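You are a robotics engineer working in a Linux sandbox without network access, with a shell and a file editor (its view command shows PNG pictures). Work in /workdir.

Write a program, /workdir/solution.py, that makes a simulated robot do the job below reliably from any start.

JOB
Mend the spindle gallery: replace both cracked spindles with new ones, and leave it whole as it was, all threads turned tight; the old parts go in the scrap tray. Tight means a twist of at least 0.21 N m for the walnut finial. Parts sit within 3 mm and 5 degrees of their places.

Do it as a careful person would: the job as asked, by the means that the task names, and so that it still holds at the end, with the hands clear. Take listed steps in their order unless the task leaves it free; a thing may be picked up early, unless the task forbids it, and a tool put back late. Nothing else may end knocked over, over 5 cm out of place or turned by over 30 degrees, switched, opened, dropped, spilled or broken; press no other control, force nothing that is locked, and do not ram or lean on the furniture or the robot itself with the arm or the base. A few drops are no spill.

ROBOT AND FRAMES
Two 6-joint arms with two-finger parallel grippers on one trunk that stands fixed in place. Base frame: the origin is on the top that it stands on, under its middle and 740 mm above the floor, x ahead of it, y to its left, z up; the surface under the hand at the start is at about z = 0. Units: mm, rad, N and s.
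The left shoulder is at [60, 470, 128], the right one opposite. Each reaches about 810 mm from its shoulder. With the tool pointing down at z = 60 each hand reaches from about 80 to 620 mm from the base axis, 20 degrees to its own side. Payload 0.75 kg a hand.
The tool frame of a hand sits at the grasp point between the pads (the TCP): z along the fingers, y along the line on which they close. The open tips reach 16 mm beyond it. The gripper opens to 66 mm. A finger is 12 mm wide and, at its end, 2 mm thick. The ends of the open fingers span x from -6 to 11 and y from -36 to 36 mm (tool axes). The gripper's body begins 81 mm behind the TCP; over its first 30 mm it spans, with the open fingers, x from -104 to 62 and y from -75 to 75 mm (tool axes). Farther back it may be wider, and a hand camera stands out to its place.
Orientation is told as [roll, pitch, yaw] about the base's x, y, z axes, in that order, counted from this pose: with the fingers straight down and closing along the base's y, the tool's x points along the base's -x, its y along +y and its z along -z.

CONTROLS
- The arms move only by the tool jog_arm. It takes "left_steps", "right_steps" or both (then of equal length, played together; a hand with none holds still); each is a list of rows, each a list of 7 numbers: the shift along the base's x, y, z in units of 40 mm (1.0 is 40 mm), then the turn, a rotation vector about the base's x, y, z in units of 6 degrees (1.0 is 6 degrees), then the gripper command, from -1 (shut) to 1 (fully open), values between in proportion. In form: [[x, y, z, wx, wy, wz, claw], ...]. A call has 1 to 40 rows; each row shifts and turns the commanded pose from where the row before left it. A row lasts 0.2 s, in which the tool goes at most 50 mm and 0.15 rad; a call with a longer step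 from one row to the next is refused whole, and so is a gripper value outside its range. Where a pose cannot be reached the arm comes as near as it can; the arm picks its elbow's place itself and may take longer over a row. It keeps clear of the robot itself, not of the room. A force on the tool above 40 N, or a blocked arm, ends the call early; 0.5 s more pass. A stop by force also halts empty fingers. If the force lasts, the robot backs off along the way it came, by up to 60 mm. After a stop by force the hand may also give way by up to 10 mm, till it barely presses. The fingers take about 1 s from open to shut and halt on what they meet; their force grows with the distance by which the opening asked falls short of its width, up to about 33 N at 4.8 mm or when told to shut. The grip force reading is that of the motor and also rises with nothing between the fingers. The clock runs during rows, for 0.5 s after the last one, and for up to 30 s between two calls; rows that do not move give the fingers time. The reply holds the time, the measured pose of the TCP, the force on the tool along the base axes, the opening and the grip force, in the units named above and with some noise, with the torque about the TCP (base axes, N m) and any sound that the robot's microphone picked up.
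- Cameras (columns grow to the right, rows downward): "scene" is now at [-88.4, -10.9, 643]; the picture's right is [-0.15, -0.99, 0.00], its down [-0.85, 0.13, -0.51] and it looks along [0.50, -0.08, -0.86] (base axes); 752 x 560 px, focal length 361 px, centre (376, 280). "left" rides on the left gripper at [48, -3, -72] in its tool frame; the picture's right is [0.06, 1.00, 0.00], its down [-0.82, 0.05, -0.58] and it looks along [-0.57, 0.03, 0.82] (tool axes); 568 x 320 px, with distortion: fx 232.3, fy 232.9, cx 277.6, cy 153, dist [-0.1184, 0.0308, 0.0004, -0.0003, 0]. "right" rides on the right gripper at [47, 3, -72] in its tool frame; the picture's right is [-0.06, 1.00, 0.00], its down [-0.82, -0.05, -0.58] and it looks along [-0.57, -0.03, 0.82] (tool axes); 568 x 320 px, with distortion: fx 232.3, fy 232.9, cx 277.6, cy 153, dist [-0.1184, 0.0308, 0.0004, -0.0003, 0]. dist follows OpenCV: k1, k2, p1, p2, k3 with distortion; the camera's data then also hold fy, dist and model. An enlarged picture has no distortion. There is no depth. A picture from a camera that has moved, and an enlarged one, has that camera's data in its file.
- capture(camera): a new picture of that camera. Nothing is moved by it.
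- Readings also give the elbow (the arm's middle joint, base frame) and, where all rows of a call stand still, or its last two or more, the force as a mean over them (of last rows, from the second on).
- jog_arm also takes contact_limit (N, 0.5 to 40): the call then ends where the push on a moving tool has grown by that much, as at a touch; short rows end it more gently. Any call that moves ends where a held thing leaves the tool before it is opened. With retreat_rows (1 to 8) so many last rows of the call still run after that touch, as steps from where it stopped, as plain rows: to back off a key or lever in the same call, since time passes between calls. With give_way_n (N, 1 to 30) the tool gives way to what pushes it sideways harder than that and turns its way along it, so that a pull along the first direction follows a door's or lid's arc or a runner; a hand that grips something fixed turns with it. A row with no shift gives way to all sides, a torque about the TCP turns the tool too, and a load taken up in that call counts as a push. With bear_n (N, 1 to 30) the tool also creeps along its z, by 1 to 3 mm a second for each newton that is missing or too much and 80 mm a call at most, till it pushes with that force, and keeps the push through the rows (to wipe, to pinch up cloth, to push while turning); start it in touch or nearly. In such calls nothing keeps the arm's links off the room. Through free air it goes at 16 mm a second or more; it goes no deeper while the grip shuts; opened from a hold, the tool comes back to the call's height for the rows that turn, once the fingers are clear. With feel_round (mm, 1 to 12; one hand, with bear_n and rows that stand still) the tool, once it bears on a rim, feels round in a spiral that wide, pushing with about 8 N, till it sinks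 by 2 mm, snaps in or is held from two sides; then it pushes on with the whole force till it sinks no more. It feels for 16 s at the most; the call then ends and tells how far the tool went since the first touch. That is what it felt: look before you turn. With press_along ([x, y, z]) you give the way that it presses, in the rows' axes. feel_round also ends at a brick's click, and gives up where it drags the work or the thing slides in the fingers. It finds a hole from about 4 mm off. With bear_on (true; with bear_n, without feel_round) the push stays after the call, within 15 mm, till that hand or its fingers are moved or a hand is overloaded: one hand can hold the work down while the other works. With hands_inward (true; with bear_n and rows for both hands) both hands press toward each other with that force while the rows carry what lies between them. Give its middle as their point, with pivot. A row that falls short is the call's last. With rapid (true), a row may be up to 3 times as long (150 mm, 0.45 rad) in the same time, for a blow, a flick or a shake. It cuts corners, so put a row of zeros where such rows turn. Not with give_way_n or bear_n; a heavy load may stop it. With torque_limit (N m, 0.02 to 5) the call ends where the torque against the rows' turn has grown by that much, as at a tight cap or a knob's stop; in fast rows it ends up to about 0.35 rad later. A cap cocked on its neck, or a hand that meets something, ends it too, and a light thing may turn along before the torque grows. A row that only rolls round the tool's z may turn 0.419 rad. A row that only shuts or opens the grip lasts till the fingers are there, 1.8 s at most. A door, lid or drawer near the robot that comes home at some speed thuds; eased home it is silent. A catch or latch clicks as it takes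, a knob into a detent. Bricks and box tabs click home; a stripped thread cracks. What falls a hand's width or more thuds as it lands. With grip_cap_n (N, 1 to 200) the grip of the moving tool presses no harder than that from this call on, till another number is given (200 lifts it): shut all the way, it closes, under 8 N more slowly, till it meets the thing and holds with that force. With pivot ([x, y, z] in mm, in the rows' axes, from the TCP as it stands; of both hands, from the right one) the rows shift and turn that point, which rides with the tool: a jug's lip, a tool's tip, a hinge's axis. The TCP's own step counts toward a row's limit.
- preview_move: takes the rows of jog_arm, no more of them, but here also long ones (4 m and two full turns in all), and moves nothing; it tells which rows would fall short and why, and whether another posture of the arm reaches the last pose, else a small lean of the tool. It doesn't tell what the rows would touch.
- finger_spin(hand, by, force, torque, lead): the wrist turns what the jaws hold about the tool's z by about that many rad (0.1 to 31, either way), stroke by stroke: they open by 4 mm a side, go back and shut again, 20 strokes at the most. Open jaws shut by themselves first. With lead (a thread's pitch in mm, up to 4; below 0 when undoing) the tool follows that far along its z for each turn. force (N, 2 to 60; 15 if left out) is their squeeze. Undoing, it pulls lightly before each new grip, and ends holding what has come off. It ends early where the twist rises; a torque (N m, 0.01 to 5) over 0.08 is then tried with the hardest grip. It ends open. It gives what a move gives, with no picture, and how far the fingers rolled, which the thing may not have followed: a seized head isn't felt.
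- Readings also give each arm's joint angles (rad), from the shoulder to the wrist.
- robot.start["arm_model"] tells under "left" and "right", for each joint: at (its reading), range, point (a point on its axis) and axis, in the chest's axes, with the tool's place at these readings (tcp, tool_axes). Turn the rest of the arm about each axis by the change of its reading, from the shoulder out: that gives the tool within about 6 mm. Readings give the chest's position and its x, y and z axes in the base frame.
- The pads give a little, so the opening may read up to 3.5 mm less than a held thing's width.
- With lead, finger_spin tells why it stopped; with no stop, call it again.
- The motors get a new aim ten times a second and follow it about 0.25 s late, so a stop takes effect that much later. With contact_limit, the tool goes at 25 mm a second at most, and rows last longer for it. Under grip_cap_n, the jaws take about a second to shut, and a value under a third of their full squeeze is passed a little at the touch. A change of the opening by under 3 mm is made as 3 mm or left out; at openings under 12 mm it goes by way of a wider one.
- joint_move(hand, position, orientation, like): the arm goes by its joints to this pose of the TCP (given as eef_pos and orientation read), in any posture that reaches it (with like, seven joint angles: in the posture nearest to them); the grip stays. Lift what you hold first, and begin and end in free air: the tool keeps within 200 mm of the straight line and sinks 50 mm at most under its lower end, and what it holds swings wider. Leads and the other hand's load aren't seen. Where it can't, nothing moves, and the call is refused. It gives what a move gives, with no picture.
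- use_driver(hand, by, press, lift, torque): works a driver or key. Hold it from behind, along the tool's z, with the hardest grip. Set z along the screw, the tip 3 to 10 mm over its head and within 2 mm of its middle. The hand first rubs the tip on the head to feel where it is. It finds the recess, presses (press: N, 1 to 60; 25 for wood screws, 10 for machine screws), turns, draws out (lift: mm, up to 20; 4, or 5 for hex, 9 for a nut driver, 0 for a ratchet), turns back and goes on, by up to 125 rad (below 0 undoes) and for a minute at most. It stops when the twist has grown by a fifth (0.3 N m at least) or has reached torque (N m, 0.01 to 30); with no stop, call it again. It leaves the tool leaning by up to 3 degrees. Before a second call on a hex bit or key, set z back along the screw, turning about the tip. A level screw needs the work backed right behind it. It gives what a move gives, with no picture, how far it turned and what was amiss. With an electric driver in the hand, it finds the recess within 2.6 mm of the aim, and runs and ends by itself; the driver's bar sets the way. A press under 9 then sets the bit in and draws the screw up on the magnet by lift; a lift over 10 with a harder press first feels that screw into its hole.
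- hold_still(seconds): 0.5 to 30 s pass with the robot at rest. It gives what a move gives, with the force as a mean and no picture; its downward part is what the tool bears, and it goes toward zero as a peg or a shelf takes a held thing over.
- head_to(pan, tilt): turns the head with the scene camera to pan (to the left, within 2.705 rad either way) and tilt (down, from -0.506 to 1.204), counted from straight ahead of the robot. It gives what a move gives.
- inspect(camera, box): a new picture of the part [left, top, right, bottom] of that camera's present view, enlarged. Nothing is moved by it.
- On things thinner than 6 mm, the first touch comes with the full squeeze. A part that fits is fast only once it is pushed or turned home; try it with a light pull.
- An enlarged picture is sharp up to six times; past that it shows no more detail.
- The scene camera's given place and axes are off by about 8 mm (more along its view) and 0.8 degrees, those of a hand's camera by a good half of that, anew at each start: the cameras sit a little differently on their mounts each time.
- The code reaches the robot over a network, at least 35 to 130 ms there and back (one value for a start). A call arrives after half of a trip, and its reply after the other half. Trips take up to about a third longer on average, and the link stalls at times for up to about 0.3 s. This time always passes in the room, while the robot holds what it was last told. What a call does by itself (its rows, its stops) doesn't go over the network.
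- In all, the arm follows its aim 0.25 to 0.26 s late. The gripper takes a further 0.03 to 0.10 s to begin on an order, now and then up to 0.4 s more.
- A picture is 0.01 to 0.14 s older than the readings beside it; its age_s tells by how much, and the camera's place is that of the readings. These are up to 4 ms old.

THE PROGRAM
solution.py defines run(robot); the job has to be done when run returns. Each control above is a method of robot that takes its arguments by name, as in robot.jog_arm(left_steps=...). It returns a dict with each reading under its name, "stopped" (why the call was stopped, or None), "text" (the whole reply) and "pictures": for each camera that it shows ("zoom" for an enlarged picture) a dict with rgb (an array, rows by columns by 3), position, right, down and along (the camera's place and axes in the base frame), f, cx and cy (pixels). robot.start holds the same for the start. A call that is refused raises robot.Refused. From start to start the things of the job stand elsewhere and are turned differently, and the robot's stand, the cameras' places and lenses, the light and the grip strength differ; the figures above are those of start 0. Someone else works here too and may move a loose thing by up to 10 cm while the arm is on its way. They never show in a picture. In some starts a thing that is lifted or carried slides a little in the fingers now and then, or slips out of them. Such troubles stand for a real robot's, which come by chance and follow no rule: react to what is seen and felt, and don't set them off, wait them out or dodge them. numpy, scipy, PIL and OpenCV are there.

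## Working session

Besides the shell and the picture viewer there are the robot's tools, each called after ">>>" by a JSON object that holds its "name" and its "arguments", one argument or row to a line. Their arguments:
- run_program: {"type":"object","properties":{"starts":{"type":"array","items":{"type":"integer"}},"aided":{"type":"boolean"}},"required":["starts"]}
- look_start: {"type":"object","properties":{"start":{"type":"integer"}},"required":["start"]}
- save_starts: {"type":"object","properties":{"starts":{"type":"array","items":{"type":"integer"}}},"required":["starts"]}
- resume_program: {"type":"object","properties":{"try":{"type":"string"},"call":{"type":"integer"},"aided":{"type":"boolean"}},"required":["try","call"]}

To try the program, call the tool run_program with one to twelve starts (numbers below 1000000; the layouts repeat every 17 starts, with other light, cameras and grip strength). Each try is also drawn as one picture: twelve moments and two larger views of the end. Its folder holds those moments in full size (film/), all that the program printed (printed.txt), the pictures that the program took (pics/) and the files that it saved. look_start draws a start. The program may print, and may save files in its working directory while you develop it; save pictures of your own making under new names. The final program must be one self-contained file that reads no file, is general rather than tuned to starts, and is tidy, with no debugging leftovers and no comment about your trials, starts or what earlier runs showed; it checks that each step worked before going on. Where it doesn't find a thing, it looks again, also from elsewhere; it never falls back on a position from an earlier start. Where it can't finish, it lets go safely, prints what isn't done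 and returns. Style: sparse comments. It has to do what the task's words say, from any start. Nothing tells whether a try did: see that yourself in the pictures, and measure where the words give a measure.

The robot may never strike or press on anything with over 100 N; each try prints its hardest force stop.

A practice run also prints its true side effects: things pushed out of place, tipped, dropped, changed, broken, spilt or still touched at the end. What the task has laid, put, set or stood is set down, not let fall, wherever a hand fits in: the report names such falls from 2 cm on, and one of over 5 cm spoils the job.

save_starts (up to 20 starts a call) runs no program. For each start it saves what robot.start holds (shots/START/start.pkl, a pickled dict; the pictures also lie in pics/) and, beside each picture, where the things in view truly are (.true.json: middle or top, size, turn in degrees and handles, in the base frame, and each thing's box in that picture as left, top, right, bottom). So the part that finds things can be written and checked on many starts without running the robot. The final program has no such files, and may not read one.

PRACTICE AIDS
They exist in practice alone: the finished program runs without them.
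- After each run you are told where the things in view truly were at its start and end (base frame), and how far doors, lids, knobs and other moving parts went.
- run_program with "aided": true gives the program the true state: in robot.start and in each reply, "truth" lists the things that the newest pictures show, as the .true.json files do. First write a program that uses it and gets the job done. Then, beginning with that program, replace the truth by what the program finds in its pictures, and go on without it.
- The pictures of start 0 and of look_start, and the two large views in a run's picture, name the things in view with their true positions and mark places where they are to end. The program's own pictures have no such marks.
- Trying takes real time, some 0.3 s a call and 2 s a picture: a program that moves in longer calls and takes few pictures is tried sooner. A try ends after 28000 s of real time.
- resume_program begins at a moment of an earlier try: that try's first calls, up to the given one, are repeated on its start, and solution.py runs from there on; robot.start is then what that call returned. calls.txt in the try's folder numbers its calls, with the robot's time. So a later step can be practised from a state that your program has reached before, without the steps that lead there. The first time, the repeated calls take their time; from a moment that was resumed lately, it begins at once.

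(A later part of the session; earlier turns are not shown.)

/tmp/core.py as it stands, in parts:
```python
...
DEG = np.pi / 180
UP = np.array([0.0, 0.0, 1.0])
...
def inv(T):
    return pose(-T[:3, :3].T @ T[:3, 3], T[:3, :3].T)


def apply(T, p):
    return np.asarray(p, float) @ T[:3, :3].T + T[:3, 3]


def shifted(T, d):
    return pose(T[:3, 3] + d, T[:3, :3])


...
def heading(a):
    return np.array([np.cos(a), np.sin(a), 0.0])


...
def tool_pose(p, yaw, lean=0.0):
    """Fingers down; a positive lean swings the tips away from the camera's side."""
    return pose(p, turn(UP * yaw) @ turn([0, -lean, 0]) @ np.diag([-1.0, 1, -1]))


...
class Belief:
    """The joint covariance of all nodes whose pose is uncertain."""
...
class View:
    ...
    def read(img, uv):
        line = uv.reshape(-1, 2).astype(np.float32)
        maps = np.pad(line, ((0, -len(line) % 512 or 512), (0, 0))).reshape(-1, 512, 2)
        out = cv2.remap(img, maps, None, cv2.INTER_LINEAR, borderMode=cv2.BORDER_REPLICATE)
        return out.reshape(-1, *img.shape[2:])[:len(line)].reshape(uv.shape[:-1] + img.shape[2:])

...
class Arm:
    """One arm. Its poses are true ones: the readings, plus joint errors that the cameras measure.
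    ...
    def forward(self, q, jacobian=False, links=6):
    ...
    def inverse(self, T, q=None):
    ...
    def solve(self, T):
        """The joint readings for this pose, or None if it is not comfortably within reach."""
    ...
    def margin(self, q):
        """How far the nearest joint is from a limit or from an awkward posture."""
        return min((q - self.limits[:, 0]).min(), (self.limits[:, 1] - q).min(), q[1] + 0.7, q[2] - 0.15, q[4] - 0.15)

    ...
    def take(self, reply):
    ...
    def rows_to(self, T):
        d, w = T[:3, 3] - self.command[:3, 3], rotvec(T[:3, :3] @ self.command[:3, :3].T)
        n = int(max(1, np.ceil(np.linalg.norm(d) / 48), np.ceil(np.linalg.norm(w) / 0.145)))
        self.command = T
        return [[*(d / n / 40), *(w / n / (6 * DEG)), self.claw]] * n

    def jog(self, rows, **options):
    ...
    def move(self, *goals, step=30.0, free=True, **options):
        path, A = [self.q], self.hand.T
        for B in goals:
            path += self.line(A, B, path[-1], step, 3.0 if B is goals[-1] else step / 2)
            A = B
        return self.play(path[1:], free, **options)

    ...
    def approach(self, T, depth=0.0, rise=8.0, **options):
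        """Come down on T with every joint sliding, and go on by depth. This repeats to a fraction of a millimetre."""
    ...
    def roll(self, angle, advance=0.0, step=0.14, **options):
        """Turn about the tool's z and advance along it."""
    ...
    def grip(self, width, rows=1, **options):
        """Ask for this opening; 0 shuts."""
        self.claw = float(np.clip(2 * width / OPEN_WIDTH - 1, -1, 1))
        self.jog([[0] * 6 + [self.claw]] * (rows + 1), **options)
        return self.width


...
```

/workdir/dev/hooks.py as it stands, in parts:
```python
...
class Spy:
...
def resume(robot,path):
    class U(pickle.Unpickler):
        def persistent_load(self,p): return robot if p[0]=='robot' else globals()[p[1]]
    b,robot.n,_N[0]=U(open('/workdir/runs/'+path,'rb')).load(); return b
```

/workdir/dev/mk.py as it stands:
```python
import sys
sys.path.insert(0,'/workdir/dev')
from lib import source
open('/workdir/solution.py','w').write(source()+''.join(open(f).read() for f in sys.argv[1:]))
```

```bash
cd /workdir; cat $(ls -d runs/* | tail -1)/printed.txt
```

```text
  fit 13 ['right'] finial 101/0.94 gallery 4/0.07 handrai 8/0.07 spindle 4/0.21 z 2.3
finial in hand [-2.02  2.45 12.63] 144.0 [1.16 0.42 1.21 0.02 1.47 2.7 ]
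[-0.76  1.17 -0.03]
    [256.43 -32.79 165.78] 31.5 [-0.87 -2.15  5.27] [-0.07  0.   -0.15]
    [256.53 -32.8  165.78] 31.5 [-0.61 -1.85  4.22] [-0.07  0.01 -0.06]
    [256.83 -32.6  165.78] 31.5 [-1.65 -2.85  3.33] [-0.14  0.15 -0.02]
    [257.43 -32.   165.85] 31.5 [3.32 5.9  9.24] [-0.4   0.24 -0.04]
    [255.95 -30.78 165.82] 31.5 [1.34 4.83 5.6 ] [ 0.11  0.08 -0.05]
    [255.34 -32.27 165.85] 31.5 [-0.69 -0.28  6.97] [-0.03 -0.11 -0.03]
  fit 14 ['right'] finial 46/0.82 gallery 51/0.35 handrai 35/0.13 spindle 37/0.18 z 2.7
finial in hand [ 0.51  2.86 21.83] 144.0 [ 1.15  0.41  1.21  0.02  1.47 -2.7 ]
    TRUE oak rail base [256.0, -31.0, 77.0] -71.0 0
    TRUE walnut finial [256.0, -31.0, 162.0] -125.0 0
CHECKPOINT k0 call 22
  fit 15 ['right'] finial 97/0.96 gallery 11/0.22 handrai 10/0.08 spindle 5/0.45 z 1.0
finial in hand [-0.85  1.59 19.29] 144.0 [1.15 0.41 1.21 0.02 1.48 2.7 ]
[ 0.12  0.06 -1.11]
    [256.64 -30.78 165.6 ] 31.2 [1.71 5.25 7.51] [-0.03 -0.01 -0.09]
    [255.03 -33.67 165.29] 31.2 [-2.5  -3.55  3.1 ] [ 0.14 -0.17 -0.04]
  fit 16 ['right'] finial 54/0.98 gallery 58/0.39 handrai 34/0.13 spindle 36/0.17 z 2.2
finial in hand [ 1.81  1.98 21.28] 144.0 [ 1.15  0.41  1.21  0.02  1.48 -2.7 ]
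    TRUE oak rail base [256.0, -32.0, 77.0] -71.0 0
    TRUE walnut finial [256.0, -32.0, 163.0] 178.0 0
CHECKPOINT k1 call 31
  fit 17 ['right'] finial 98/0.97 gallery 2/0.03 handrai 12/0.10 spindle 8/0.40 z 0.7
finial in hand [ 0.19  0.98 18.7 ] 144.0 [1.15 0.41 1.22 0.02 1.47 2.7 ]
[-0.07 -0.64 -0.37]
    [256.44 -32.39 166.08] 31.8 [ 3.69  9.73 11.58] [-0.27  0.16 -0.04]
    [255.23 -34.07 166.18] 31.8 [-4.09 -7.87  0.28] [ 0.28 -0.09 -0.04]
  fit 18 ['right'] finial 43/0.77 gallery 64/0.58 handrai 185/0.88 spindle 142/0.82 z 5.6
finial in hand [ 0.83  0.02 19.3 ] 146.76382998177567 [ 1.15  0.4   1.21  0.02  1.48 -2.69]
    TRUE oak rail base [256.0, -33.0, 77.0] -71.0 0
    TRUE walnut finial [256.0, -33.0, 164.0] 126.0 0
CHECKPOINT k2 call 40
  fit 19 ['right'] finial 91/0.91 gallery 42/0.98 handrai 153/0.99 spindle 0/0.00 z 0.6
finial in hand [ 0.27 -0.22 16.21] 146.77222693339485 [1.15 0.41 1.21 0.02 1.48 2.69]
[-0.66 -0.31  1.38]
    [255.58 -34.06 170.71] 31.8 [ 3.86  6.67 12.63] [-0.35  0.23 -0.06]
    [255.25 -34.96 170.91] 31.8 [-0.84 -4.03  5.64] [-0.08 -0.06 -0.05]
  fit 20 ['right'] finial 53/0.93 gallery 64/0.59 handrai 186/0.87 spindle 149/0.87 z 0.6
finial in hand [ 0.    0.09 23.25] 147.3496716261973 [ 1.15  0.4   1.2   0.03  1.49 -2.7 ]
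    TRUE oak rail base [256.0, -33.0, 77.0] -71.0 0
    TRUE walnut finial [256.0, -33.0, 165.0] 75.0 0
CHECKPOINT k3 call 49
  fit 21 ['right'] finial 89/0.94 gallery 30/1.00 handrai 143/0.95 spindle 0/0.00 z 0.5
finial in hand [-0.41  2.37 18.66] 147.32476398773423 [1.15 0.41 1.2  0.03 1.49 2.7 ]
[ 0.08  0.45 -0.81]
    [255.61 -34.8  168.5 ] 30.9 [ 4.53  9.59 13.3 ] [-0.46  0.09 -0.07]
    [255.49 -35.01 168.68] 30.9 [-2.86 -7.69  0.18] [ 0.15 -0.23 -0.08]
  fit 22 ['right'] finial 52/0.98 gallery 57/0.51 handrai 187/0.88 spindle 150/0.82 z 0.7
finial in hand [-0.34  0.11 20.16] 148.5892284437528 [ 1.15  0.41  1.19  0.03  1.5  -2.7 ]
    TRUE oak rail base [257.0, -33.0, 77.0] -71.0 0
    TRUE walnut finial [257.0, -33.0, 166.0] 25.0 0
CHECKPOINT k4 call 58
  fit 23 ['right'] finial 93/0.93 gallery 40/1.00 handrai 145/0.97 spindle 0/0.00 z 0.6
finial in hand [-0.61  1.54 18.23] 148.48605086746176 [1.15 0.42 1.19 0.03 1.5  2.69]
[-0.7  -0.2   1.34]
    [255.77 -34.63 170.98] 31.8 [ 4.35  7.98 12.47] [-0.29 -0.01 -0.05]
    [254.94 -35.73 170.98] 31.8 [-2.32 -4.18  1.48] [ 0.12 -0.15 -0.06]
  fit 24 ['right'] finial 56/0.98 gallery 61/0.56 handrai 184/0.86 spindle 146/0.82 z 0.6
finial in hand [ 0.13  0.26 21.3 ] 149.6071770547588 [ 1.14  0.41  1.19  0.04  1.5  -2.71]
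    TRUE oak rail base [257.0, -34.0, 77.0] -71.0 0
    TRUE walnut finial [257.0, -34.0, 167.0] -27.0 0
CHECKPOINT k5 call 67
  fit 25 ['right'] finial 97/0.97 gallery 38/0.95 handrai 144/0.97 spindle 0/0.00 z 0.8
finial in hand [-0.21  1.91 17.87] 149.42940222528117 [1.15 0.42 1.19 0.04 1.51 2.7 ]
[ 0.05 -0.85 -2.53]
    [254.19 -35.01 168.95] 31.8 [-2.81 -4.36  1.06] [ 0.29 -0.15 -0.05]
    [253.69 -36.11 168.79] 31.8 [ 2.19  6.57 12.42] [-0.5  -0.02  0.  ]
  fit 26 ['right'] finial 54/1.00 gallery 49/0.45 handrai 206/0.90 spindle 156/0.82 z 1.2
finial in hand [ 0.59  0.07 18.1 ] 150.71999592288955 [ 1.15  0.42  1.17  0.04  1.53 -2.7 ]
    TRUE oak rail base [255.0, -34.0, 77.0] -70.0 0
    TRUE walnut finial [255.0, -34.0, 168.0] -78.0 0
CHECKPOINT k6 call 76
```

```bash
cd /workdir; cat > dev/x5.py <<'E'

def run(robot):
    robot=Spy(robot); b=resume(robot,'012_start0/ck_finial.pkl'); a=b.right
    T=shifted(a.hand.T,UP*25); a.move(T)
    def rep(tag): print('%-10s'%tag,a.hand.at-T[:3,3],(a.q-q0)*1e3*[1,1,1,1,1,0],'%.2f'%a.q[5],a.force, (a.inverse(a.command,a.q)-a.q)*1e3)
    for trial in range(2):
        a.approach(T); q0=a.q.copy(); rep('approach')
        for i in range(3):
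            a.jog([[0]*6+[a.claw]]*20); rep('hold')
        a.grip(30); rep('grip'); a.grip(50); rep('grip')
        for s in (.3,.3,.7,1.3,-1.3,-1.3,-1.3,-1.3,2.6):
            a.roll(s*(1-2*trial),step=.14 if trial else .07); rep('roll')
    a.approach(T,rise=-8); q0=a.q.copy(); rep('from below')
    for s in (.3,.3,.7,1.3,-1.3,-1.3,-1.3,-1.3,2.6):
            a.roll(s); rep('roll')
E
python3 dev/mk.py dev/hooks.py dev/x5.py
```

```text
(no output)
```

>>> {"name": "resume_program", "arguments": {
  "try": "012_start0",
  "call": 10
}}

```text
start 0: the program ran to its end; ended at 169 s after 41 calls; force stops 0; side effects: none; picture: runs/014_start0/film.png
truly, at the start (base frame, mm): oak rail base middle [258.0, -34.0, 77.0], turned -51.0 degrees; oak spindle middle [178.0, 64.0, 78.0], turned -51.0 degrees; oak spindle middle [205.0, 232.0, 70.0], turned -90.0 degrees; oak spindle middle [231.0, -1.0, 78.0], turned -51.0 degrees; oak spindle middle [205.0, 182.0, 70.0], turned -90.0 degrees; oak spindle middle [311.0, -99.0, 78.0], turned -51.0 degrees; oak spindle middle [337.0, -131.0, 78.0], turned -51.0 degrees; oak handrail middle [258.0, -34.0, 135.0], turned -51.0 degrees; walnut finial middle [258.0, -34.0, 161.0], turned -51.0 degrees; cracked spindle middle [205.0, 31.0, 78.0], turned -51.0 degrees; cracked spindle middle [284.0, -66.0, 78.0], turned -51.0 degrees; scrap tray top [319.0, -339.0, 4.0], turned -102.0 degrees; spindle holder middle [274.0, 207.0, 11.0], turned -90.0 degrees; leaflet middle [571.0, 58.0, 133.0], turned -106.0 degrees; scrap tray middle [319.0, -339.0, 15.0], turned -102.0 degrees
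truly, at the end (base frame, mm): oak rail base middle [258.0, -34.0, 77.0], turned -51.0 degrees; oak spindle middle [178.0, 64.0, 78.0], turned -51.0 degrees; oak spindle middle [205.0, 232.0, 70.0], turned -90.0 degrees; oak spindle middle [231.0, -1.0, 78.0], turned -51.0 degrees; oak spindle middle [205.0, 182.0, 70.0], turned -90.0 degrees; oak spindle middle [311.0, -99.0, 78.0], turned -51.0 degrees; oak spindle middle [337.0, -131.0, 78.0], turned -51.0 degrees; oak handrail middle [258.0, -34.0, 135.0], turned -51.0 degrees; walnut finial middle [258.0, -34.0, 161.0], turned -51.0 degrees; cracked spindle middle [205.0, 31.0, 78.0], turned -51.0 degrees; cracked spindle middle [284.0, -66.0, 78.0], turned -51.0 degrees; scrap tray top [319.0, -339.0, 4.0], turned -102.0 degrees; spindle holder middle [274.0, 207.0, 11.0], turned -90.0 degrees; walnut brace middle [333.0, 575.0, 18.0], turned -90.0 degrees; walnut brace middle [295.0, 575.0, 18.0], turned -90.0 degrees; walnut brace middle [371.0, 575.0, 18.0], turned -90.0 degrees
.62 -0.38  2.07] [  1.74 -12.33  15.82  -2.2  -13.78  -0.  ] -0.57 [ 4.77 11.44  2.7 ] [  0.63 -40.59 -15.44   4.53   7.89  -2.6 ]
roll       [-0.22  0.02  1.86] [  1.75 -12.49  16.82  -3.6  -17.45  -0.  ] -1.26 [ 6.67 14.61  4.32] [  0.62 -40.76 -15.9    5.59  10.91  -9.63]
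roll       [-0.7   0.15  1.  ] [  1.62 -22.43  35.57  -1.06 -38.39  -0.  ] -2.58 [ 4.91 12.46  2.65] [  0.5  -31.14 -34.14   3.4   30.74   2.71]
roll       [-0.62 -1.37  5.45] [  1.83 -21.64  19.4   -4.77 -15.61  -0.  ] -1.27 [-2.25 -5.44 -5.68] [  0.54 -31.61 -18.48   6.76   9.08  -2.75]
roll       [-2.02 -0.96  6.43] [  2.04 -22.33  17.17   2.54 -12.91  -0.  ] 0.02 [ 0.55  1.54 -0.8 ] [  0.24 -30.36 -17.17   0.26   7.29   2.56]
roll       [-0.85 -1.58  6.81] [ -3.79 -22.59  16.32   9.93 -12.42   0.  ] 1.32 [-1.05 -2.79 -2.66] [  5.77 -30.1  -16.3   -6.35   6.18   8.52]
roll       [ 0.06 -0.18  5.77] [ -3.03 -22.73  20.14   6.27 -24.49   0.  ] 2.62 [4.48 8.82 2.99] [  4.94 -30.54 -19.19  -3.07  16.99   5.48]
roll       [-0.84 -1.58  8.82] [ -0.47 -24.67  12.94   1.9   -9.45   0.  ] 0.04 [-2.44 -6.32 -4.16] [  2.76 -28.02 -12.94   0.9    3.83  -7.94]
from below [ 0.66  0.19 -5.37] [0. 0. 0. 0. 0. 0.] 0.03 [ -4.88 -11.24  -4.76] [  2.83  -8.56 -12.31   2.2    5.75   1.3 ]
roll       [ 0.56  0.3  -5.47] [ 0.16  0.    0.33  0.36 -0.7   0.  ] 0.32 [-1.04 -2.07  0.46] [  2.61  -8.5  -12.75   2.08   6.44   7.13]
roll       [ 0.36  0.4  -5.47] [ 0.51  0.76 -0.89  0.68  0.48  0.  ] 0.62 [-1.86 -4.48 -1.26] [  2.19  -9.23 -11.57   1.98   5.16   6.67]
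roll       [-0.04  0.49 -5.27] [ 0.02  1.53 -2.79  3.81  2.54  0.  ] 1.32 [-1.38 -3.94 -0.55] [  2.52 -10.1   -9.5   -0.84   2.57  13.68]
roll       [ 0.06  0.49 -5.37] [ 0.65  0.99 -1.59  1.25  0.82  0.  ] 2.62 [-1.84 -4.2  -1.37] [  1.81 -10.13  -9.77   1.32   3.05   7.08]
roll       [ 0.07  0.7  -5.27] [ 0.84  1.11 -2.1   1.76  0.63  0.  ] 1.33 [-0.56 -2.2  -0.2 ] [  1.69  -9.68 -10.18   1.21   4.48  -1.07]
roll       [-0.14  0.8  -5.37] [ 0.73  1.72 -2.73  3.1   1.97 -0.  ] 0.03 [0.17 0.73 1.33] [  2.1  -10.28  -9.57  -0.91   3.78   4.54]
roll       [-0.04  0.79 -5.47] [ 0.87  2.56 -3.78  1.72  3.12 -0.  ] -1.27 [-2.78 -6.67 -2.6 ] [  2.05 -11.69  -7.62  -0.33   1.72  -0.86]
roll       [ 0.76  0.49 -5.56] [ 0.72  3.05 -4.25 -2.47  2.93 -0.  ] -2.56 [-1.85 -4.15 -1.53] [  1.95 -12.48  -6.64   4.19   0.79  -5.42]
roll       [-0.33  1.3  -5.87] [ 2.32  4.12 -4.94  1.19  2.85 -0.  ] 0.02 [1.11 2.05 2.21] [  0.52 -12.68  -7.37   1.01   2.89   6.94]
```

```bash
cd /workdir; cat $(ls -d runs/* | tail -1)/printed.txt
```

```text
approach   [-0.54  0.88  4.56] [0. 0. 0. 0. 0. 0.] 0.03 [ 6.23 14.92  4.4 ] [  2.53 -51.05   2.43   1.66  -7.4    2.17]
hold       [-0.74  0.49  4.95] [ 0.07 -3.43  4.17 -0.06 -2.74  0.  ] 0.03 [ 5.81 13.51  3.72] [  2.46 -47.61  -1.74   1.71  -4.66   2.15]
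hold       [-0.84  0.29  5.55] [ 0.1  -5.06  4.77 -0.08 -2.72  0.  ] 0.03 [ 4.6  10.39  2.32] [  2.43 -45.99  -2.35   1.74  -4.68   2.12]
hold       [-0.94  0.29  6.44] [ 0.32 -6.68  4.4  -0.15 -2.72  0.  ] 0.03 [3.57 8.36 1.45] [  2.21 -44.36  -1.97   1.8   -4.68   1.9 ]
grip       [-0.94  0.29  6.64] [ 0.32 -6.64  3.66 -0.15 -2.03  0.  ] 0.03 [ 5.04 10.67  3.18] [  2.21 -44.41  -1.24   1.8   -5.37   1.9 ]
grip       [-0.94  0.3   6.73] [ 0.34 -8.27  5.98 -0.2  -4.71  0.  ] 0.03 [ 5.15 11.68  3.47] [  2.19 -42.77  -3.55   1.86  -2.69   1.91]
roll       [-0.93  0.8   6.71] [  0.59 -10.4    9.51   0.29 -11.1    0.  ] 0.32 [3.22 6.76 0.07] [  1.88 -40.57  -7.19   1.61   3.69   4.93]
roll       [-0.94  1.    6.99] [ -0.97 -10.6    8.91   4.51 -11.65   0.  ] 0.62 [4.06 9.78 1.97] [  3.36 -40.35  -6.63  -2.39   4.15   6.34]
roll       [-1.53  1.11  5.08] [ -1.64 -11.03  15.97   9.02 -17.88   0.  ] 1.32 [ 2.66  6.34 -0.19] [  3.87 -40.02 -13.52  -6.57   9.85  11.93]
roll       [-0.74  0.11  5.49] [ -2.09 -14.56  20.19   3.82 -20.22   0.  ] 2.62 [2.51 5.46 0.1 ] [  4.23 -37.06 -16.81  -1.77  10.94   5.45]
roll       [-2.04 -0.48  6.3 ] [ -2.07 -16.02  19.77   9.08 -14.72   0.  ] 1.32 [ 0.29  0.43 -3.16] [  4.29 -35.04 -17.32  -6.63   6.69   3.28]
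roll       [-1.54 -0.09  9.89] [  0.16 -18.46  11.74   2.16 -10.48   0.  ] 0.03 [3.05 6.02 2.26] [  2.37 -32.59  -9.32  -0.5    3.08  -4.82]
roll       [-0.93 -0.08  8.98] [  0.55 -19.93  17.13  -2.13 -17.02  -0.  ] -1.27 [1.99 4.15 0.59] [  2.06 -31.67 -13.8    2.97   8.71  -4.21]
roll       [-1.21  1.02  7.85] [  2.02 -20.23  21.46  -2.35 -26.11  -0.  ] -2.57 [3.36 9.03 3.02] [  0.34 -31.68 -17.61   3.55  16.68  -1.94]
roll       [-1.43 -0.38 11.38] [  1.67 -22.12  12.58  -2.54 -11.4   -0.  ] 0.03 [ 0.27  0.47 -0.67] [  0.86 -28.93 -10.16   4.19   4.01   2.71]
approach   [0.16 0.29 0.9 ] [0. 0. 0. 0. 0. 0.] 0.02 [ 6.46 15.58  4.79] [  2.29 -52.69   0.01   2.8   -5.62   2.47]
hold       [-0.04 -0.2   1.3 ] [-0.02 -3.8   4.75 -0.05 -2.95 -0.  ] 0.02 [ 5.97 13.5   3.64] [  2.3  -48.89  -4.74   2.85  -2.67   2.51]
hold       [-0.24 -0.7   2.  ] [-0.89 -5.94  5.83  1.98 -1.93 -0.  ] 0.02 [ 4.51 10.47  2.35] [  3.18 -46.75  -5.82   0.82  -3.69   3.37]
hold       [-0.24 -0.8   2.89] [-0.96 -7.8   5.83  1.93 -2.06 -0.  ] 0.02 [3.6  8.49 1.3 ] [  3.24 -44.89  -5.83   0.87  -3.55   3.44]
grip       [-0.24 -0.7   2.99] [-0.44 -8.21  6.16  0.89 -2.97 -0.  ] 0.02 [ 5.15 11.79  3.7 ] [  2.73 -44.48  -6.16   1.91  -2.65   2.94]
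grip       [-0.34 -0.7   2.99] [-0.25 -8.38  6.43  0.88 -3.07 -0.  ] 0.02 [ 5.6  12.83  4.38] [  2.53 -44.31  -6.43   1.92  -2.55   2.74]
roll       [-0.43 -0.29  2.26] [ -0.76 -10.7   12.57   3.27 -11.1   -0.  ] -0.27 [ 6.18 14.45  4.76] [  3.1  -42.09 -12.4   -0.71   5.39  -3.88]
roll       [-0.62 -0.38  2.07] [  1.74 -12.33  15.82  -2.2  -13.78  -0.  ] -0.57 [ 4.77 11.44  2.7 ] [  0.63 -40.59 -15.44   4.53   7.89  -2.6 ]
roll       [-0.22  0.02  1.86] [  1.75 -12.49  16.82  -3.6  -17.45  -0.  ] -1.26 [ 6.67 14.61  4.32] [  0.62 -40.76 -15.9    5.59  10.91  -9.63]
roll       [-0.7   0.15  1.  ] [  1.62 -22.43  35.57  -1.06 -38.39  -0.  ] -2.58 [ 4.91 12.46  2.65] [  0.5  -31.14 -34.14   3.4   30.74   2.71]
roll       [-0.62 -1.37  5.45] [  1.83 -21.64  19.4   -4.77 -15.61  -0.  ] -1.27 [-2.25 -5.44 -5.68] [  0.54 -31.61 -18.48   6.76   9.08  -2.75]
roll       [-2.02 -0.96  6.43] [  2.04 -22.33  17.17   2.54 -12.91  -0.  ] 0.02 [ 0.55  1.54 -0.8 ] [  0.24 -30.36 -17.17   0.26   7.29   2.56]
roll       [-0.85 -1.58  6.81] [ -3.79 -22.59  16.32   9.93 -12.42   0.  ] 1.32 [-1.05 -2.79 -2.66] [  5.77 -30.1  -16.3   -6.35   6.18   8.52]
roll       [ 0.06 -0.18  5.77] [ -3.03 -22.73  20.14   6.27 -24.49   0.  ] 2.62 [4.48 8.82 2.99] [  4.94 -30.54 -19.19  -3.07  16.99   5.48]
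roll       [-0.84 -1.58  8.82] [ -0.47 -24.67  12.94   1.9   -9.45   0.  ] 0.04 [-2.44 -6.32 -4.16] [  2.76 -28.02 -12.94   0.9    3.83  -7.94]
from below [ 0.66  0.19 -5.37] [0. 0. 0. 0. 0. 0.] 0.03 [ -4.88 -11.24  -4.76] [  2.83  -8.56 -12.31   2.2    5.75   1.3 ]
roll       [ 0.56  0.3  -5.47] [ 0.16  0.    0.33  0.36 -0.7   0.  ] 0.32 [-1.04 -2.07  0.46] [  2.61  -8.5  -12.75   2.08   6.44   7.13]
roll       [ 0.36  0.4  -5.47] [ 0.51  0.76 -0.89  0.68  0.48  0.  ] 0.62 [-1.86 -4.48 -1.26] [  2.19  -9.23 -11.57   1.98   5.16   6.67]
roll       [-0.04  0.49 -5.27] [ 0.02  1.53 -2.79  3.81  2.54  0.  ] 1.32 [-1.38 -3.94 -0.55] [  2.52 -10.1   -9.5   -0.84   2.57  13.68]
roll       [ 0.06  0.49 -5.37] [ 0.65  0.99 -1.59  1.25  0.82  0.  ] 2.62 [-1.84 -4.2  -1.37] [  1.81 -10.13  -9.77   1.32   3.05   7.08]
roll       [ 0.07  0.7  -5.27] [ 0.84  1.11 -2.1   1.76  0.63  0.  ] 1.33 [-0.56 -2.2  -0.2 ] [  1.69  -9.68 -10.18   1.21   4.48  -1.07]
roll       [-0.14  0.8  -5.37] [ 0.73  1.72 -2.73  3.1   1.97 -0.  ] 0.03 [0.17 0.73 1.33] [  2.1  -10.28  -9.57  -0.91   3.78   4.54]
roll       [-0.04  0.79 -5.47] [ 0.87  2.56 -3.78  1.72  3.12 -0.  ] -1.27 [-2.78 -6.67 -2.6 ] [  2.05 -11.69  -7.62  -0.33   1.72  -0.86]
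roll       [ 0.76  0.49 -5.56] [ 0.72  3.05 -4.25 -2.47  2.93 -0.  ] -2.56 [-1.85 -4.15 -1.53] [  1.95 -12.48  -6.64   4.19   0.79  -5.42]
roll       [-0.33  1.3  -5.87] [ 2.32  4.12 -4.94  1.19  2.85 -0.  ] 0.02 [1.11 2.05 2.21] [  0.52 -12.68  -7.37   1.01   2.89   6.94]
```

```bash
cd /workdir; cat > dev/x6.py <<'E'

def run(robot):
    import pickle
    log=[]
    rng=np.random.default_rng(1)
    for side,sg in (('right',-1),('left',1)):
        R=Arm(robot,side,Belief())
        p=[300,440*sg,330]
        r=robot.joint_move(hand=side,position=p,orientation=[0,0,0]); R.take(r); print(r['text'][-300:],R.read[:3,3])
        R.command=tool_pose(p,0)
        amp=np.array([20,55,30,22,30,22])*1e-3
        for i in range(30):
            while True:
                rr=rng.uniform(220,660); az=-sg*rng.uniform(0,0.1); z=rng.uniform(130,300); lean=rng.uniform(-15,50)*DEG
                if side=='left': z=max(z,230)
                T=tool_pose(np.array([60,470*sg,z])+rr*heading(az),az+rng.uniform(-2.4,2.4)*(lean<.2)+rng.uniform(-.5,.5),lean)
                q=R.solve(T)
                if q is not None and q[1]>-.4 and R.margin(q)>.12: break
            for s in (1,-1):
                rows=[]
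                if s==1:
                    q1=R.inverse(R.command,R.q)
                    for k in np.linspace(0,1,int(np.abs(q-q1).max()/.1)+2)[1:]: rows+=R.rows_to(R.forward(q1+k*(q-q1)))
                for k in (1,1,1,1,0.7,0.5,0.35,0.2,0.1,0.05,0,0,0):
                    rows+=R.rows_to(R.forward(q-s*amp*k))
                R.jog(rows); log.append((side,q,s,R.q.copy(),R.reply['stopped'],R.reply[side+'_force'],R.force,R.torque))
            if i%5==0:
                R.jog([[0]*6+[1]]*30); log.append((side,q,0,R.q.copy(),R.reply['stopped'],R.reply[side+'_force'],R.force,R.torque))
        print(R.reply['text'][-500:], list(R.reply))
    pickle.dump((robot.start,log),open('log.pkl','wb'))
E
python3 dev/mk.py dev/x6.py
```

```text
(no output)
```

>>> {"name": "run_program", "arguments": {
  "starts": [0,4]
}}

```text
start 0: the program ran to its end; ended at 607 s after 135 calls; force stops 0; side effects: none; picture: runs/015_start0/film.png
truly, at the start (base frame, mm): oak rail base middle [258.0, -34.0, 77.0], turned -51.0 degrees; oak spindle middle [178.0, 64.0, 78.0], turned -51.0 degrees; oak spindle middle [205.0, 232.0, 70.0], turned -90.0 degrees; oak spindle middle [231.0, -1.0, 78.0], turned -51.0 degrees; oak spindle middle [205.0, 182.0, 70.0], turned -90.0 degrees; oak spindle middle [311.0, -99.0, 78.0], turned -51.0 degrees; oak spindle middle [337.0, -131.0, 78.0], turned -51.0 degrees; oak handrail middle [258.0, -34.0, 135.0], turned -51.0 degrees; walnut finial middle [258.0, -34.0, 161.0], turned -51.0 degrees; cracked spindle middle [205.0, 31.0, 78.0], turned -51.0 degrees; cracked spindle middle [284.0, -66.0, 78.0], turned -51.0 degrees; scrap tray top [319.0, -339.0, 4.0], turned -102.0 degrees; spindle holder middle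 [274.0, 207.0, 11.0], turned -90.0 degrees; leaflet middle [571.0, 58.0, 133.0], turned -106.0 degrees; scrap tray middle [319.0, -339.0, 15.0], turned -102.0 degrees
truly, at the end (base frame, mm): oak rail base middle [258.0, -34.0, 77.0], turned -51.0 degrees; oak spindle middle [178.0, 64.0, 78.0], turned -51.0 degrees; oak spindle middle [205.0, 232.0, 70.0], turned -90.0 degrees; oak spindle middle [231.0, -1.0, 78.0], turned -51.0 degrees; oak spindle middle [205.0, 182.0, 70.0], turned -90.0 degrees; oak spindle middle [311.0, -99.0, 78.0], turned -51.0 degrees; oak spindle middle [337.0, -131.0, 78.0], turned -51.0 degrees; oak handrail middle [258.0, -34.0, 135.0], turned -51.0 degrees; walnut finial middle [258.0, -34.0, 161.0], turned -51.0 degrees; cracked spindle middle [205.0, 31.0, 78.0], turned -51.0 degrees; cracked spindle middle [284.0, -66.0, 78.0], turned -51.0 degrees; scrap tray top [319.0, -339.0, 4.0], turned -102.0 degrees; walnut brace middle [371.0, 575.0, 18.0], turned -90.0 degrees; walnut brace middle [333.0, 575.0, 18.0], turned -90.0 degrees; walnut brace middle [295.0, 575.0, 18.0], turned -90.0 degrees; walnut brace middle [257.0, 575.0, 18.0], turned -90.0 degrees
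r_force: 0.1
right_joint angles: [0.131, -0.307, 0.0, 1.564, 0.0, 1.902, 0.131]
right_elbow: [25.9, -474.0, 431.7]
chest position: [-0.1, -0.1, 127.9]
chest axes: [[1.0, 0.0, 0.0], [0.0, 1.0, 0.0], [0.0, 0.0, 1.0]]
head pan, tilt: [-0.15, 1.04] [ 306.  -437.5  325.1]
 -467.1, 222.3]
right_orientation: [-0.03, 0.173, -2.491]
right_force: [2.7, -0.5, -2.3]
right_mean force: [2.27, 0.26, -2.78]
right_torque: [0.1, 0.3, 0.02]
right_width: 66.0
right_finger_force: 0.0
right_joint angles: [-0.063, -0.002, 0.0, 1.602, 0.136, 1.429, 2.414]
right_elbow: [119.0, -473.9, 427.9]
right joints allow a turn about the tool's z of: [0.524, -5.411]
chest position: [-0.1, -0.1, 127.9]
chest axes: [[1.0, 0.0, 0.0], [0.0, 1.0, 0.0], [0.0, 0.0, 1.0]]
head pan, tilt: [-0.15, 1.04] ['stopped', 'text', 't', 'left_eef_pos', 'left_orientation', 'left_force', 'left_mean force', 'left_torque', 'left_width', 'left_finger_force', 'left_joint angles', 'left_elbow', 'right_eef_pos', 'right_orientation', 'right_force', 'right_mean force', 'right_torque', 'right_width', 'right_finger_force', 'right_joint angles', 'right_elbow', "right joints allow a turn about the tool's z of", 'chest position', 'chest axes', 'head pan, tilt', 'pictures']
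08, 0.27, 0.02]
right_width: 66.0
right_finger_force: 0.0
right_joint angles: [-0.063, -0.003, 0.0, 1.602, 0.136, 1.429, 2.414]
right_elbow: [119.0, -473.9, 427.9]
chest position: [-0.1, -0.1, 127.9]
chest axes: [[1.0, 0.0001, 0.0], [-0.0001, 1.0, 0.0], [0.0, 0.0, 1.0]]
head pan, tilt: [-0.15, 1.04] [304.  438.4 325.4]
467.8, 231.9]
right_orientation: [-0.007, 0.194, -2.487]
right_force: [-0.8, -0.5, -0.7]
right_mean force: [0.06, 0.28, 0.09]
right_torque: [-0.02, 0.0, 0.01]
right_width: 66.0
right_finger_force: 0.0
right_joint angles: [-0.063, -0.023, 0.0, 1.597, 0.134, 1.426, 2.412]
right_elbow: [113.1, -472.9, 429.2]
left joints allow a turn about the tool's z of: [1.222, -4.712]
chest position: [-0.1, -0.1, 127.9]
chest axes: [[1.0, 0.0, 0.0], [0.0, 1.0, 0.0], [0.0, 0.0, 1.0]]
head pan, tilt: [-0.15, 1.04] ['stopped', 'text', 't', 'left_eef_pos', 'left_orientation', 'left_force', 'left_mean force', 'left_torque', 'left_width', 'left_finger_force', 'left_joint angles', 'left_elbow', 'right_eef_pos', 'right_orientation', 'right_force', 'right_mean force', 'right_torque', 'right_width', 'right_finger_force', 'right_joint angles', 'right_elbow', "left joints allow a turn about the tool's z of", 'chest position', 'chest axes', 'head pan, tilt', 'pictures']

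start 4: the program ran to its end; ended at 611 s after 135 calls; force stops 0; side effects: none; picture: runs/015_start4/film.png
truly, at the start (base frame, mm): oak rail base middle [196.0, 45.0, 77.0], turned -78.0 degrees; oak spindle middle [170.0, 168.0, 78.0], turned -78.0 degrees; oak spindle middle [141.0, 349.0, 70.0], turned -82.0 degrees; oak spindle middle [187.0, 86.0, 78.0], turned -78.0 degrees; oak spindle middle [147.0, 299.0, 70.0], turned -82.0 degrees; oak spindle middle [214.0, -37.0, 78.0], turned -78.0 degrees; oak spindle middle [223.0, -78.0, 78.0], turned -78.0 degrees; oak handrail middle [196.0, 45.0, 135.0], turned -78.0 degrees; walnut finial middle [196.0, 45.0, 161.0], turned -78.0 degrees; cracked spindle middle [178.0, 127.0, 78.0], turned -78.0 degrees; cracked spindle middle [205.0, 4.0, 78.0], turned -78.0 degrees; scrap tray top [157.0, -280.0, 4.0], turned -128.0 degrees; spindle holder middle [212.0, 333.0, 11.0], turned -82.0 degrees; scrap tray middle [157.0, -280.0, 15.0], turned -128.0 degrees; leaflet middle [451.0, 20.0, 133.0], turned -86.0 degrees; walnut brace middle [283.0, 575.0, 18.0], turned -90.0 degrees
truly, at the end (base frame, mm): oak rail base middle [196.0, 45.0, 77.0], turned -78.0 degrees; oak spindle middle [170.0, 168.0, 78.0], turned -78.0 degrees; oak spindle middle [141.0, 349.0, 70.0], turned -82.0 degrees; oak spindle middle [187.0, 86.0, 78.0], turned -78.0 degrees; oak spindle middle [147.0, 299.0, 70.0], turned -82.0 degrees; oak spindle middle [214.0, -37.0, 78.0], turned -78.0 degrees; oak spindle middle [223.0, -78.0, 78.0], turned -78.0 degrees; oak handrail middle [196.0, 45.0, 135.0], turned -78.0 degrees; walnut finial middle [196.0, 45.0, 161.0], turned -78.0 degrees; cracked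 spindle middle [178.0, 127.0, 78.0], turned -78.0 degrees; cracked spindle middle [205.0, 4.0, 78.0], turned -78.0 degrees; scrap tray top [157.0, -280.0, 4.0], turned -128.0 degrees; walnut brace middle [321.0, 575.0, 18.0], turned -90.0 degrees; walnut brace middle [283.0, 575.0, 18.0], turned -90.0 degrees; walnut brace middle [245.0, 575.0, 18.0], turned -90.0 degrees; spindle holder middle [212.0, 333.0, 11.0], turned -82.0 degrees
force: 0.0
right_joint angles: [0.119, -0.337, 0.0, 1.583, 0.002, 1.901, 0.122]
right_elbow: [17.1, -475.0, 431.0]
chest position: [-0.0, 0.0, 127.9]
chest axes: [[1.0, 0.0, 0.0], [0.0, 1.0, 0.0], [0.0, 0.0, 1.0]]
head pan, tilt: [-0.045, 0.99] [ 298.7 -441.4  326.8]
 -467.2, 223.0]
right_orientation: [-0.031, 0.171, -2.489]
right_force: [3.7, 0.2, -2.3]
right_mean force: [3.13, 0.44, -3.33]
right_torque: [-0.04, 0.2, 0.0]
right_width: 65.9
right_finger_force: 0.0
right_joint angles: [-0.063, 0.002, 0.0, 1.597, 0.136, 1.435, 2.412]
right_elbow: [120.0, -474.0, 428.1]
right joints allow a turn about the tool's z of: [0.524, -5.411]
chest position: [-0.0, 0.0, 127.9]
chest axes: [[1.0, 0.0, 0.0], [0.0, 1.0, 0.0], [0.0, 0.0, 1.0]]
head pan, tilt: [-0.045, 0.99] ['stopped', 'text', 't', 'left_eef_pos', 'left_orientation', 'left_force', 'left_mean force', 'left_torque', 'left_width', 'left_finger_force', 'left_joint angles', 'left_elbow', 'right_eef_pos', 'right_orientation', 'right_force', 'right_mean force', 'right_torque', 'right_width', 'right_finger_force', 'right_joint angles', 'right_elbow', "right joints allow a turn about the tool's z of", 'chest position', 'chest axes', 'head pan, tilt', 'pictures']
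ue: [-0.03, 0.17, 0.01]
right_width: 65.9
right_finger_force: 0.1
right_joint angles: [-0.063, 0.002, 0.0, 1.595, 0.136, 1.435, 2.412]
right_elbow: [120.0, -474.0, 428.1]
chest position: [-0.0, 0.0, 127.9]
chest axes: [[1.0, 0.0, 0.0], [0.0, 1.0, 0.0], [0.0, 0.0, 1.0]]
head pan, tilt: [-0.045, 0.99] [304.4 437.9 325.3]
 -467.7, 232.8]
right_orientation: [-0.013, 0.194, -2.487]
right_force: [-0.3, -0.5, 0.1]
right_mean force: [0.08, -0.1, 0.1]
right_torque: [-0.01, 0.01, 0.0]
right_width: 65.9
right_finger_force: 0.1
right_joint angles: [-0.066, -0.019, 0.0, 1.592, 0.138, 1.433, 2.409]
right_elbow: [113.8, -473.9, 429.1]
left joints allow a turn about the tool's z of: [1.222, -4.712]
chest position: [-0.0, 0.0, 127.9]
chest axes: [[1.0, 0.0, 0.0], [0.0, 1.0, 0.0], [0.0, 0.0, 1.0]]
head pan, tilt: [-0.045, 0.99] ['stopped', 'text', 't', 'left_eef_pos', 'left_orientation', 'left_force', 'left_mean force', 'left_torque', 'left_width', 'left_finger_force', 'left_joint angles', 'left_elbow', 'right_eef_pos', 'right_orientation', 'right_force', 'right_mean force', 'right_torque', 'right_width', 'right_finger_force', 'right_joint angles', 'right_elbow', "left joints allow a turn about the tool's z of", 'chest position', 'chest axes', 'head pan, tilt', 'pictures']
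```

```bash
cd /workdir/dev; cat > an13.py <<'E'
from lib import *
class Rb: pass
for S in (0,4):
  start,log=pickle.load(open(f'/workdir/runs/015_start{S}/log.pkl','rb')); rb=Rb(); rb.start=start
  for side in ('right','left'):
    a=Arm(rb,side,Belief()); L=[l for l in log if l[0]==side and not l[4]]
    D=np.array([l[1]-l[3] for l in L])*1e3; s=np.array([l[2] for l in L])
    tau=np.array([(a.forward(l[3],True)[1].T*[.001,.001,.001,1,1,1])@np.r_[l[6],l[7]] for l in L])
    def feats(q):
        T,J=a.forward(q,True); hand=np.cross(J[3:].T,200*T[:3,2])[:,2]/100; wrist=J[2]/100-hand; cam=np.cross(J[3:].T,T[:3,0])[:,2]
        el=np.cross(J[3:,1],apply(a.forward(q,links=2),a.points[2])-a.shoulder)[2]/100
        return wrist,hand,cam,el
    F=[feats(l[1]) for l in L]
    print(S,side,len(L))
    for j in range(6):
        X=np.array([[1,f[0][j],f[1][j],f[2][j],f[3]*(j==1)] for f in F])
        A=np.c_[X,tau[:,j]]; c=np.linalg.lstsq(A,D[:,j],rcond=1e-6)[0]; r=D[:,j]-A@c
        c2=np.linalg.lstsq(np.c_[X,D[:,j]],tau[:,j],rcond=1e-6)[0]
        A3=np.c_[X,s,s*np.abs(F and X[:,1]+.35*X[:,2])]; c3=np.linalg.lstsq(A3[s!=0],D[s!=0,j],rcond=1e-6)[0]; r3=(D[:,j]-A3@c3)[s!=0]
        print('  j',j,'sag',c[:-1],'kp %.1f..%.1f'%(1e3/c[-1],c2[-1]*1e3),'res %.1f'%r.std(),'| band',c3,'res %.1f'%r3.std(),'tau',(tau[s!=0,j]*s[s!=0]).mean().round(2))
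E
python3 an13.py
```

```text
0 right 66
  j 0 sag [0.55 0.   0.   0.   0.  ] kp -525.2..-21.4 res 2.3 | band [0.71 0.   0.   0.   0.   1.28 0.  ] res 1.8 tau -0.11
  j 1 sag [-20.19  -2.42   0.06   3.24   8.61] kp -101.6..-90.5 res 5.7 | band [-28.94  -4.53   2.45   3.49   9.74   4.61   3.25] res 2.7 tau -1.61
  j 2 sag [47.85 18.04  0.55 -3.57  0.  ] kp -341.4..-138.2 res 4.7 | band [48.86 18.28  1.28 -3.24  0.   16.89 -4.01] res 4.6 tau -1.14
  j 3 sag [   0.91 1237.93    4.46   -0.89    0.  ] kp -133.4..-10.2 res 4.5 | band [   0.69 1096.89    4.66   -1.04   -0.      1.25    3.54] res 4.6 tau -0.12
  j 4 sag [ -0.29 691.63   2.3   -1.1    0.  ] kp -227.8..-43.6 res 5.0 | band [   1.32 2934.44    5.08   -2.72    0.      4.31    2.34] res 2.9 tau -0.21
  j 5 sag [   -1.41 -7814.12  -167.95   -30.64     0.  ] kp -18.8..-3.1 res 4.7 | band [   -1.05 -8540.5   -183.56   -34.04     0.       1.38  -778.83] res 5.0 tau -0.02
0 left 66
  j 0 sag [-1.53  0.    0.    0.    0.  ] kp -215.5..-48.4 res 2.0 | band [-1.46  0.    0.    0.    0.    1.56  0.  ] res 1.8 tau -0.19
  j 1 sag [-10.59   1.05   0.96   3.04   4.42] kp -95.6..-89.1 res 4.5 | band [-47.59 -10.15   1.5    3.34  14.53   8.72   2.28] res 2.5 tau -1.56
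  j 2 sag [-38.26 -10.53   0.64   0.02   0.  ] kp -364.8..-180.3 res 3.5 | band [-45.84 -13.05   0.34  -0.48   0.    -0.66   1.52] res 2.8 tau -1.07
  j 3 sag [   0.41 -973.3     0.3    -2.25    0.  ] kp -174.0..-17.8 res 3.1 | band [    0.53 -1609.61    -0.15    -2.18    -0.       2.45    -6.4 ] res 2.9 tau -0.12
  j 4 sag [   -0.63 -2790.78    -2.24    -0.61     0.  ] kp -227.3..-29.5 res 4.9 | band [    0.24 -3006.8     -2.22     0.03     0.       4.97    -2.85] res 3.1 tau -0.14
  j 5 sag [    -2.71  -1500.83   -760.62 469882.38      0.  ] kp -47.0..-1.8 res 3.5 | band [    -2.51   -874.66   -771.05 477783.86     -0.        2.5   -6921.24] res 3.4 tau -0.01
4 right 66
  j 0 sag [0.85 0.   0.   0.   0.  ] kp -284.7..-67.2 res 2.2 | band [0.64 0.   0.   0.   0.   1.96 0.  ] res 1.7 tau -0.23
  j 1 sag [0.77 4.36 1.71 3.33 2.71] kp -91.7..-82.4 res 5.9 | band [-34.81  -6.34   1.48   3.37  11.78   8.58   2.57] res 2.5 tau -1.54
  j 2 sag [26.6  10.33 -0.11 -4.61  0.  ] kp -484.5..-124.9 res 3.9 | band [28.12 10.78 -0.41 -5.05 -0.    7.96 -1.37] res 3.0 tau -0.82
  j 3 sag [    0.62 12310.61    20.59    -7.09     0.  ] kp -82.6..-11.9 res 5.3 | band [    1.73 17292.51    28.03   -11.08     0.       2.77    -3.55] res 5.1 tau -0.13
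  j 4 sag [    6.33 17971.66    22.26    -9.78     0.  ] kp -474.5..-25.4 res 5.3 | band [   10.   24705.55    29.3    -13.82    -0.       4.73    -0.57] res 3.1 tau 0.02
  j 5 sag [     0.31 -60044.04  16508.56   2624.02      0.  ] kp -25.2..-1.4 res 5.6 | band [      0.45  -50974.61   14015.24    2065.27       0.         2.57 -147000.15] res 5.6 tau -0.02
4 left 66
  j 0 sag [-1.51  0.    0.    0.    0.  ] kp -186.6..-42.9 res 2.0 | band [-1.55  0.    0.    0.    0.    1.72  0.  ] res 1.6 tau -0.16
  j 1 sag [-41.97  -9.6    0.16   1.31  13.82] kp -101.6..-97.0 res 3.6 | band [-23.79  -2.42   0.7    2.4    6.92   3.29   3.74] res 2.7 tau -1.69
  j 2 sag [-26.39  -6.63   2.85  -0.28   0.  ] kp -312.7..-173.9 res 3.8 | band [-14.63  -2.56   2.46   0.05  -0.     7.83  -0.9 ] res 3.2 tau -1.31
  j 3 sag [     4.49 -11494.73    -12.74      1.        0.  ] kp -198.1..-16.6 res 3.1 | band [    3.58 -9101.42    -9.45     0.47    -0.       1.63    -3.2 ] res 3.1 tau -0.11
  j 4 sag [    -4.34 -12876.86    -21.16     -0.39      0.  ] kp -106.8..-38.2 res 4.0 | band [    -3.92 -15560.19    -24.85      1.39      0.        3.78      1.72] res 2.8 tau -0.22
  j 5 sag [    -1.6   -7505.53   -205.74 -98208.6       0.  ] kp -27.6..-3.2 res 3.7 | band [     -1.63   -9137.11    -205.98 -147060.18      -0.         2.47  -17002.46] res 3.7 tau -0.02
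```

```bash
cd /workdir/dev; cat > an14.py <<'E'
from lib import *
class Rb: pass
for S in (0,4):
  start,log=pickle.load(open(f'/workdir/runs/015_start{S}/log.pkl','rb')); rb=Rb(); rb.start=start
  for side in ('right','left'):
    a=Arm(rb,side,Belief()); L=[l for l in log if l[0]==side and not l[4] and l[2]]
    A=[];y=[];B=[]
    for l,m in zip(L[::2],L[1::2]):
        q=l[1]; T,J=a.forward(q,True); hand=np.cross(J[3:].T,200*T[:3,2])[:,2]/100; wrist=J[2]/100-hand; cam=np.cross(J[3:].T,T[:3,0])[:,2]
        el=np.cross(J[3:,1],apply(a.forward(q,links=2),a.points[2])-a.shoulder)[2]/100
        X=np.zeros((6,15)); X[1,0]=wrist[1]; X[1,1]=hand[1]; X[1,2]=el; X[2,3]=wrist[2]; X[2,4]=hand[2]; X[3,5]=hand[3]; X[4,6]=hand[4]; X[1,7]=cam[1]; X[2:5,8]=cam[2:5]
        Ji=np.linalg.inv(J); X[:,9:12]=Ji[:,:3]*1e3; X[:,12:15]=Ji[:,3:]@T[:3,:3]
        A.append(X); y.append((q-(l[3]+m[3])/2)*1e3); B.append(np.r_[(m[3]-l[3])/2*1e3,wrist[1],hand[1],el,wrist[2],hand[2]])
    A=np.array(A);y=np.array(y);B=np.array(B)
    c=np.linalg.lstsq(A.reshape(-1,15),y.ravel(),rcond=None)[0]; print(S,side,'sag',c[:9],'dp',c[9:12],'dR',c[12:],'res',(y-A@c).std(0))
    print('   band',B[:,:6].mean(0),B[:,:6].std(0),'j1',np.linalg.lstsq(np.c_[np.ones(len(B)),B[:,6:9]],B[:,1],rcond=None)[0],'j2',np.linalg.lstsq(np.c_[np.ones(len(B)),B[:,9:]],B[:,2],rcond=None)[0])
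E
python3 an14.py
```

```text
0 right sag [ 5.27  3.2   0.41  1.53 -0.58  3.89  2.69  2.76 -1.67] dp [0.13 0.3  0.19] dR [ 1.05  1.03 -0.96] res [1.33 2.42 3.13 3.43 2.17 3.99]
   band [ 1.28 17.23  4.31  1.57  4.81  1.17] [1.26 3.29 3.39 2.27 1.83 2.79] j1 [11.63 -0.89 -0.91 -2.38] j2 [18.17  4.45  1.41]
0 left sag [ 6.11  1.35 -1.48  1.25  1.57  1.01 -0.09  4.15 -1.32] dp [0.32 0.37 0.57] dR [ 0.18 -1.67  0.3 ] res [1.22 2.1  1.73 1.92 2.61 2.26]
   band [ 1.56 17.12  4.21  1.74  4.34  0.88] [1.12 2.14 2.12 2.1  1.79 2.92] j1 [-31.86 -16.01  -0.27  13.61] j2 [ 1.43 -0.82 -0.53]
4 right sag [ 4.61  2.41  1.05  2.12 -2.13  4.05  4.11  1.34 -2.5 ] dp [-0.6  -0.27  0.03] dR [1.47 3.17 1.2 ] res [1.29 1.88 2.7  3.04 2.1  3.16]
   band [ 1.96 18.56  3.65  2.45  4.61 -0.28] [1.05 2.96 1.54 3.95 2.2  4.71] j1 [15.46 -0.32 -0.28 -2.35] j2 [7.63 1.26 0.48]
4 left sag [ 5.36  0.38 -0.7   1.25  2.18  2.96  0.56  1.86 -2.62] dp [-0.17  0.3   0.62] dR [0.44 0.57 0.4 ] res [1.15 2.16 2.53 2.04 2.25 2.27]
   band [ 1.72 17.05  4.95  1.28  4.15  1.75] [1.17 3.03 2.05 2.26 1.86 2.75] j1 [-8.26 -7.9   0.11  3.94] j2 [21.83  5.61  0.31]
```

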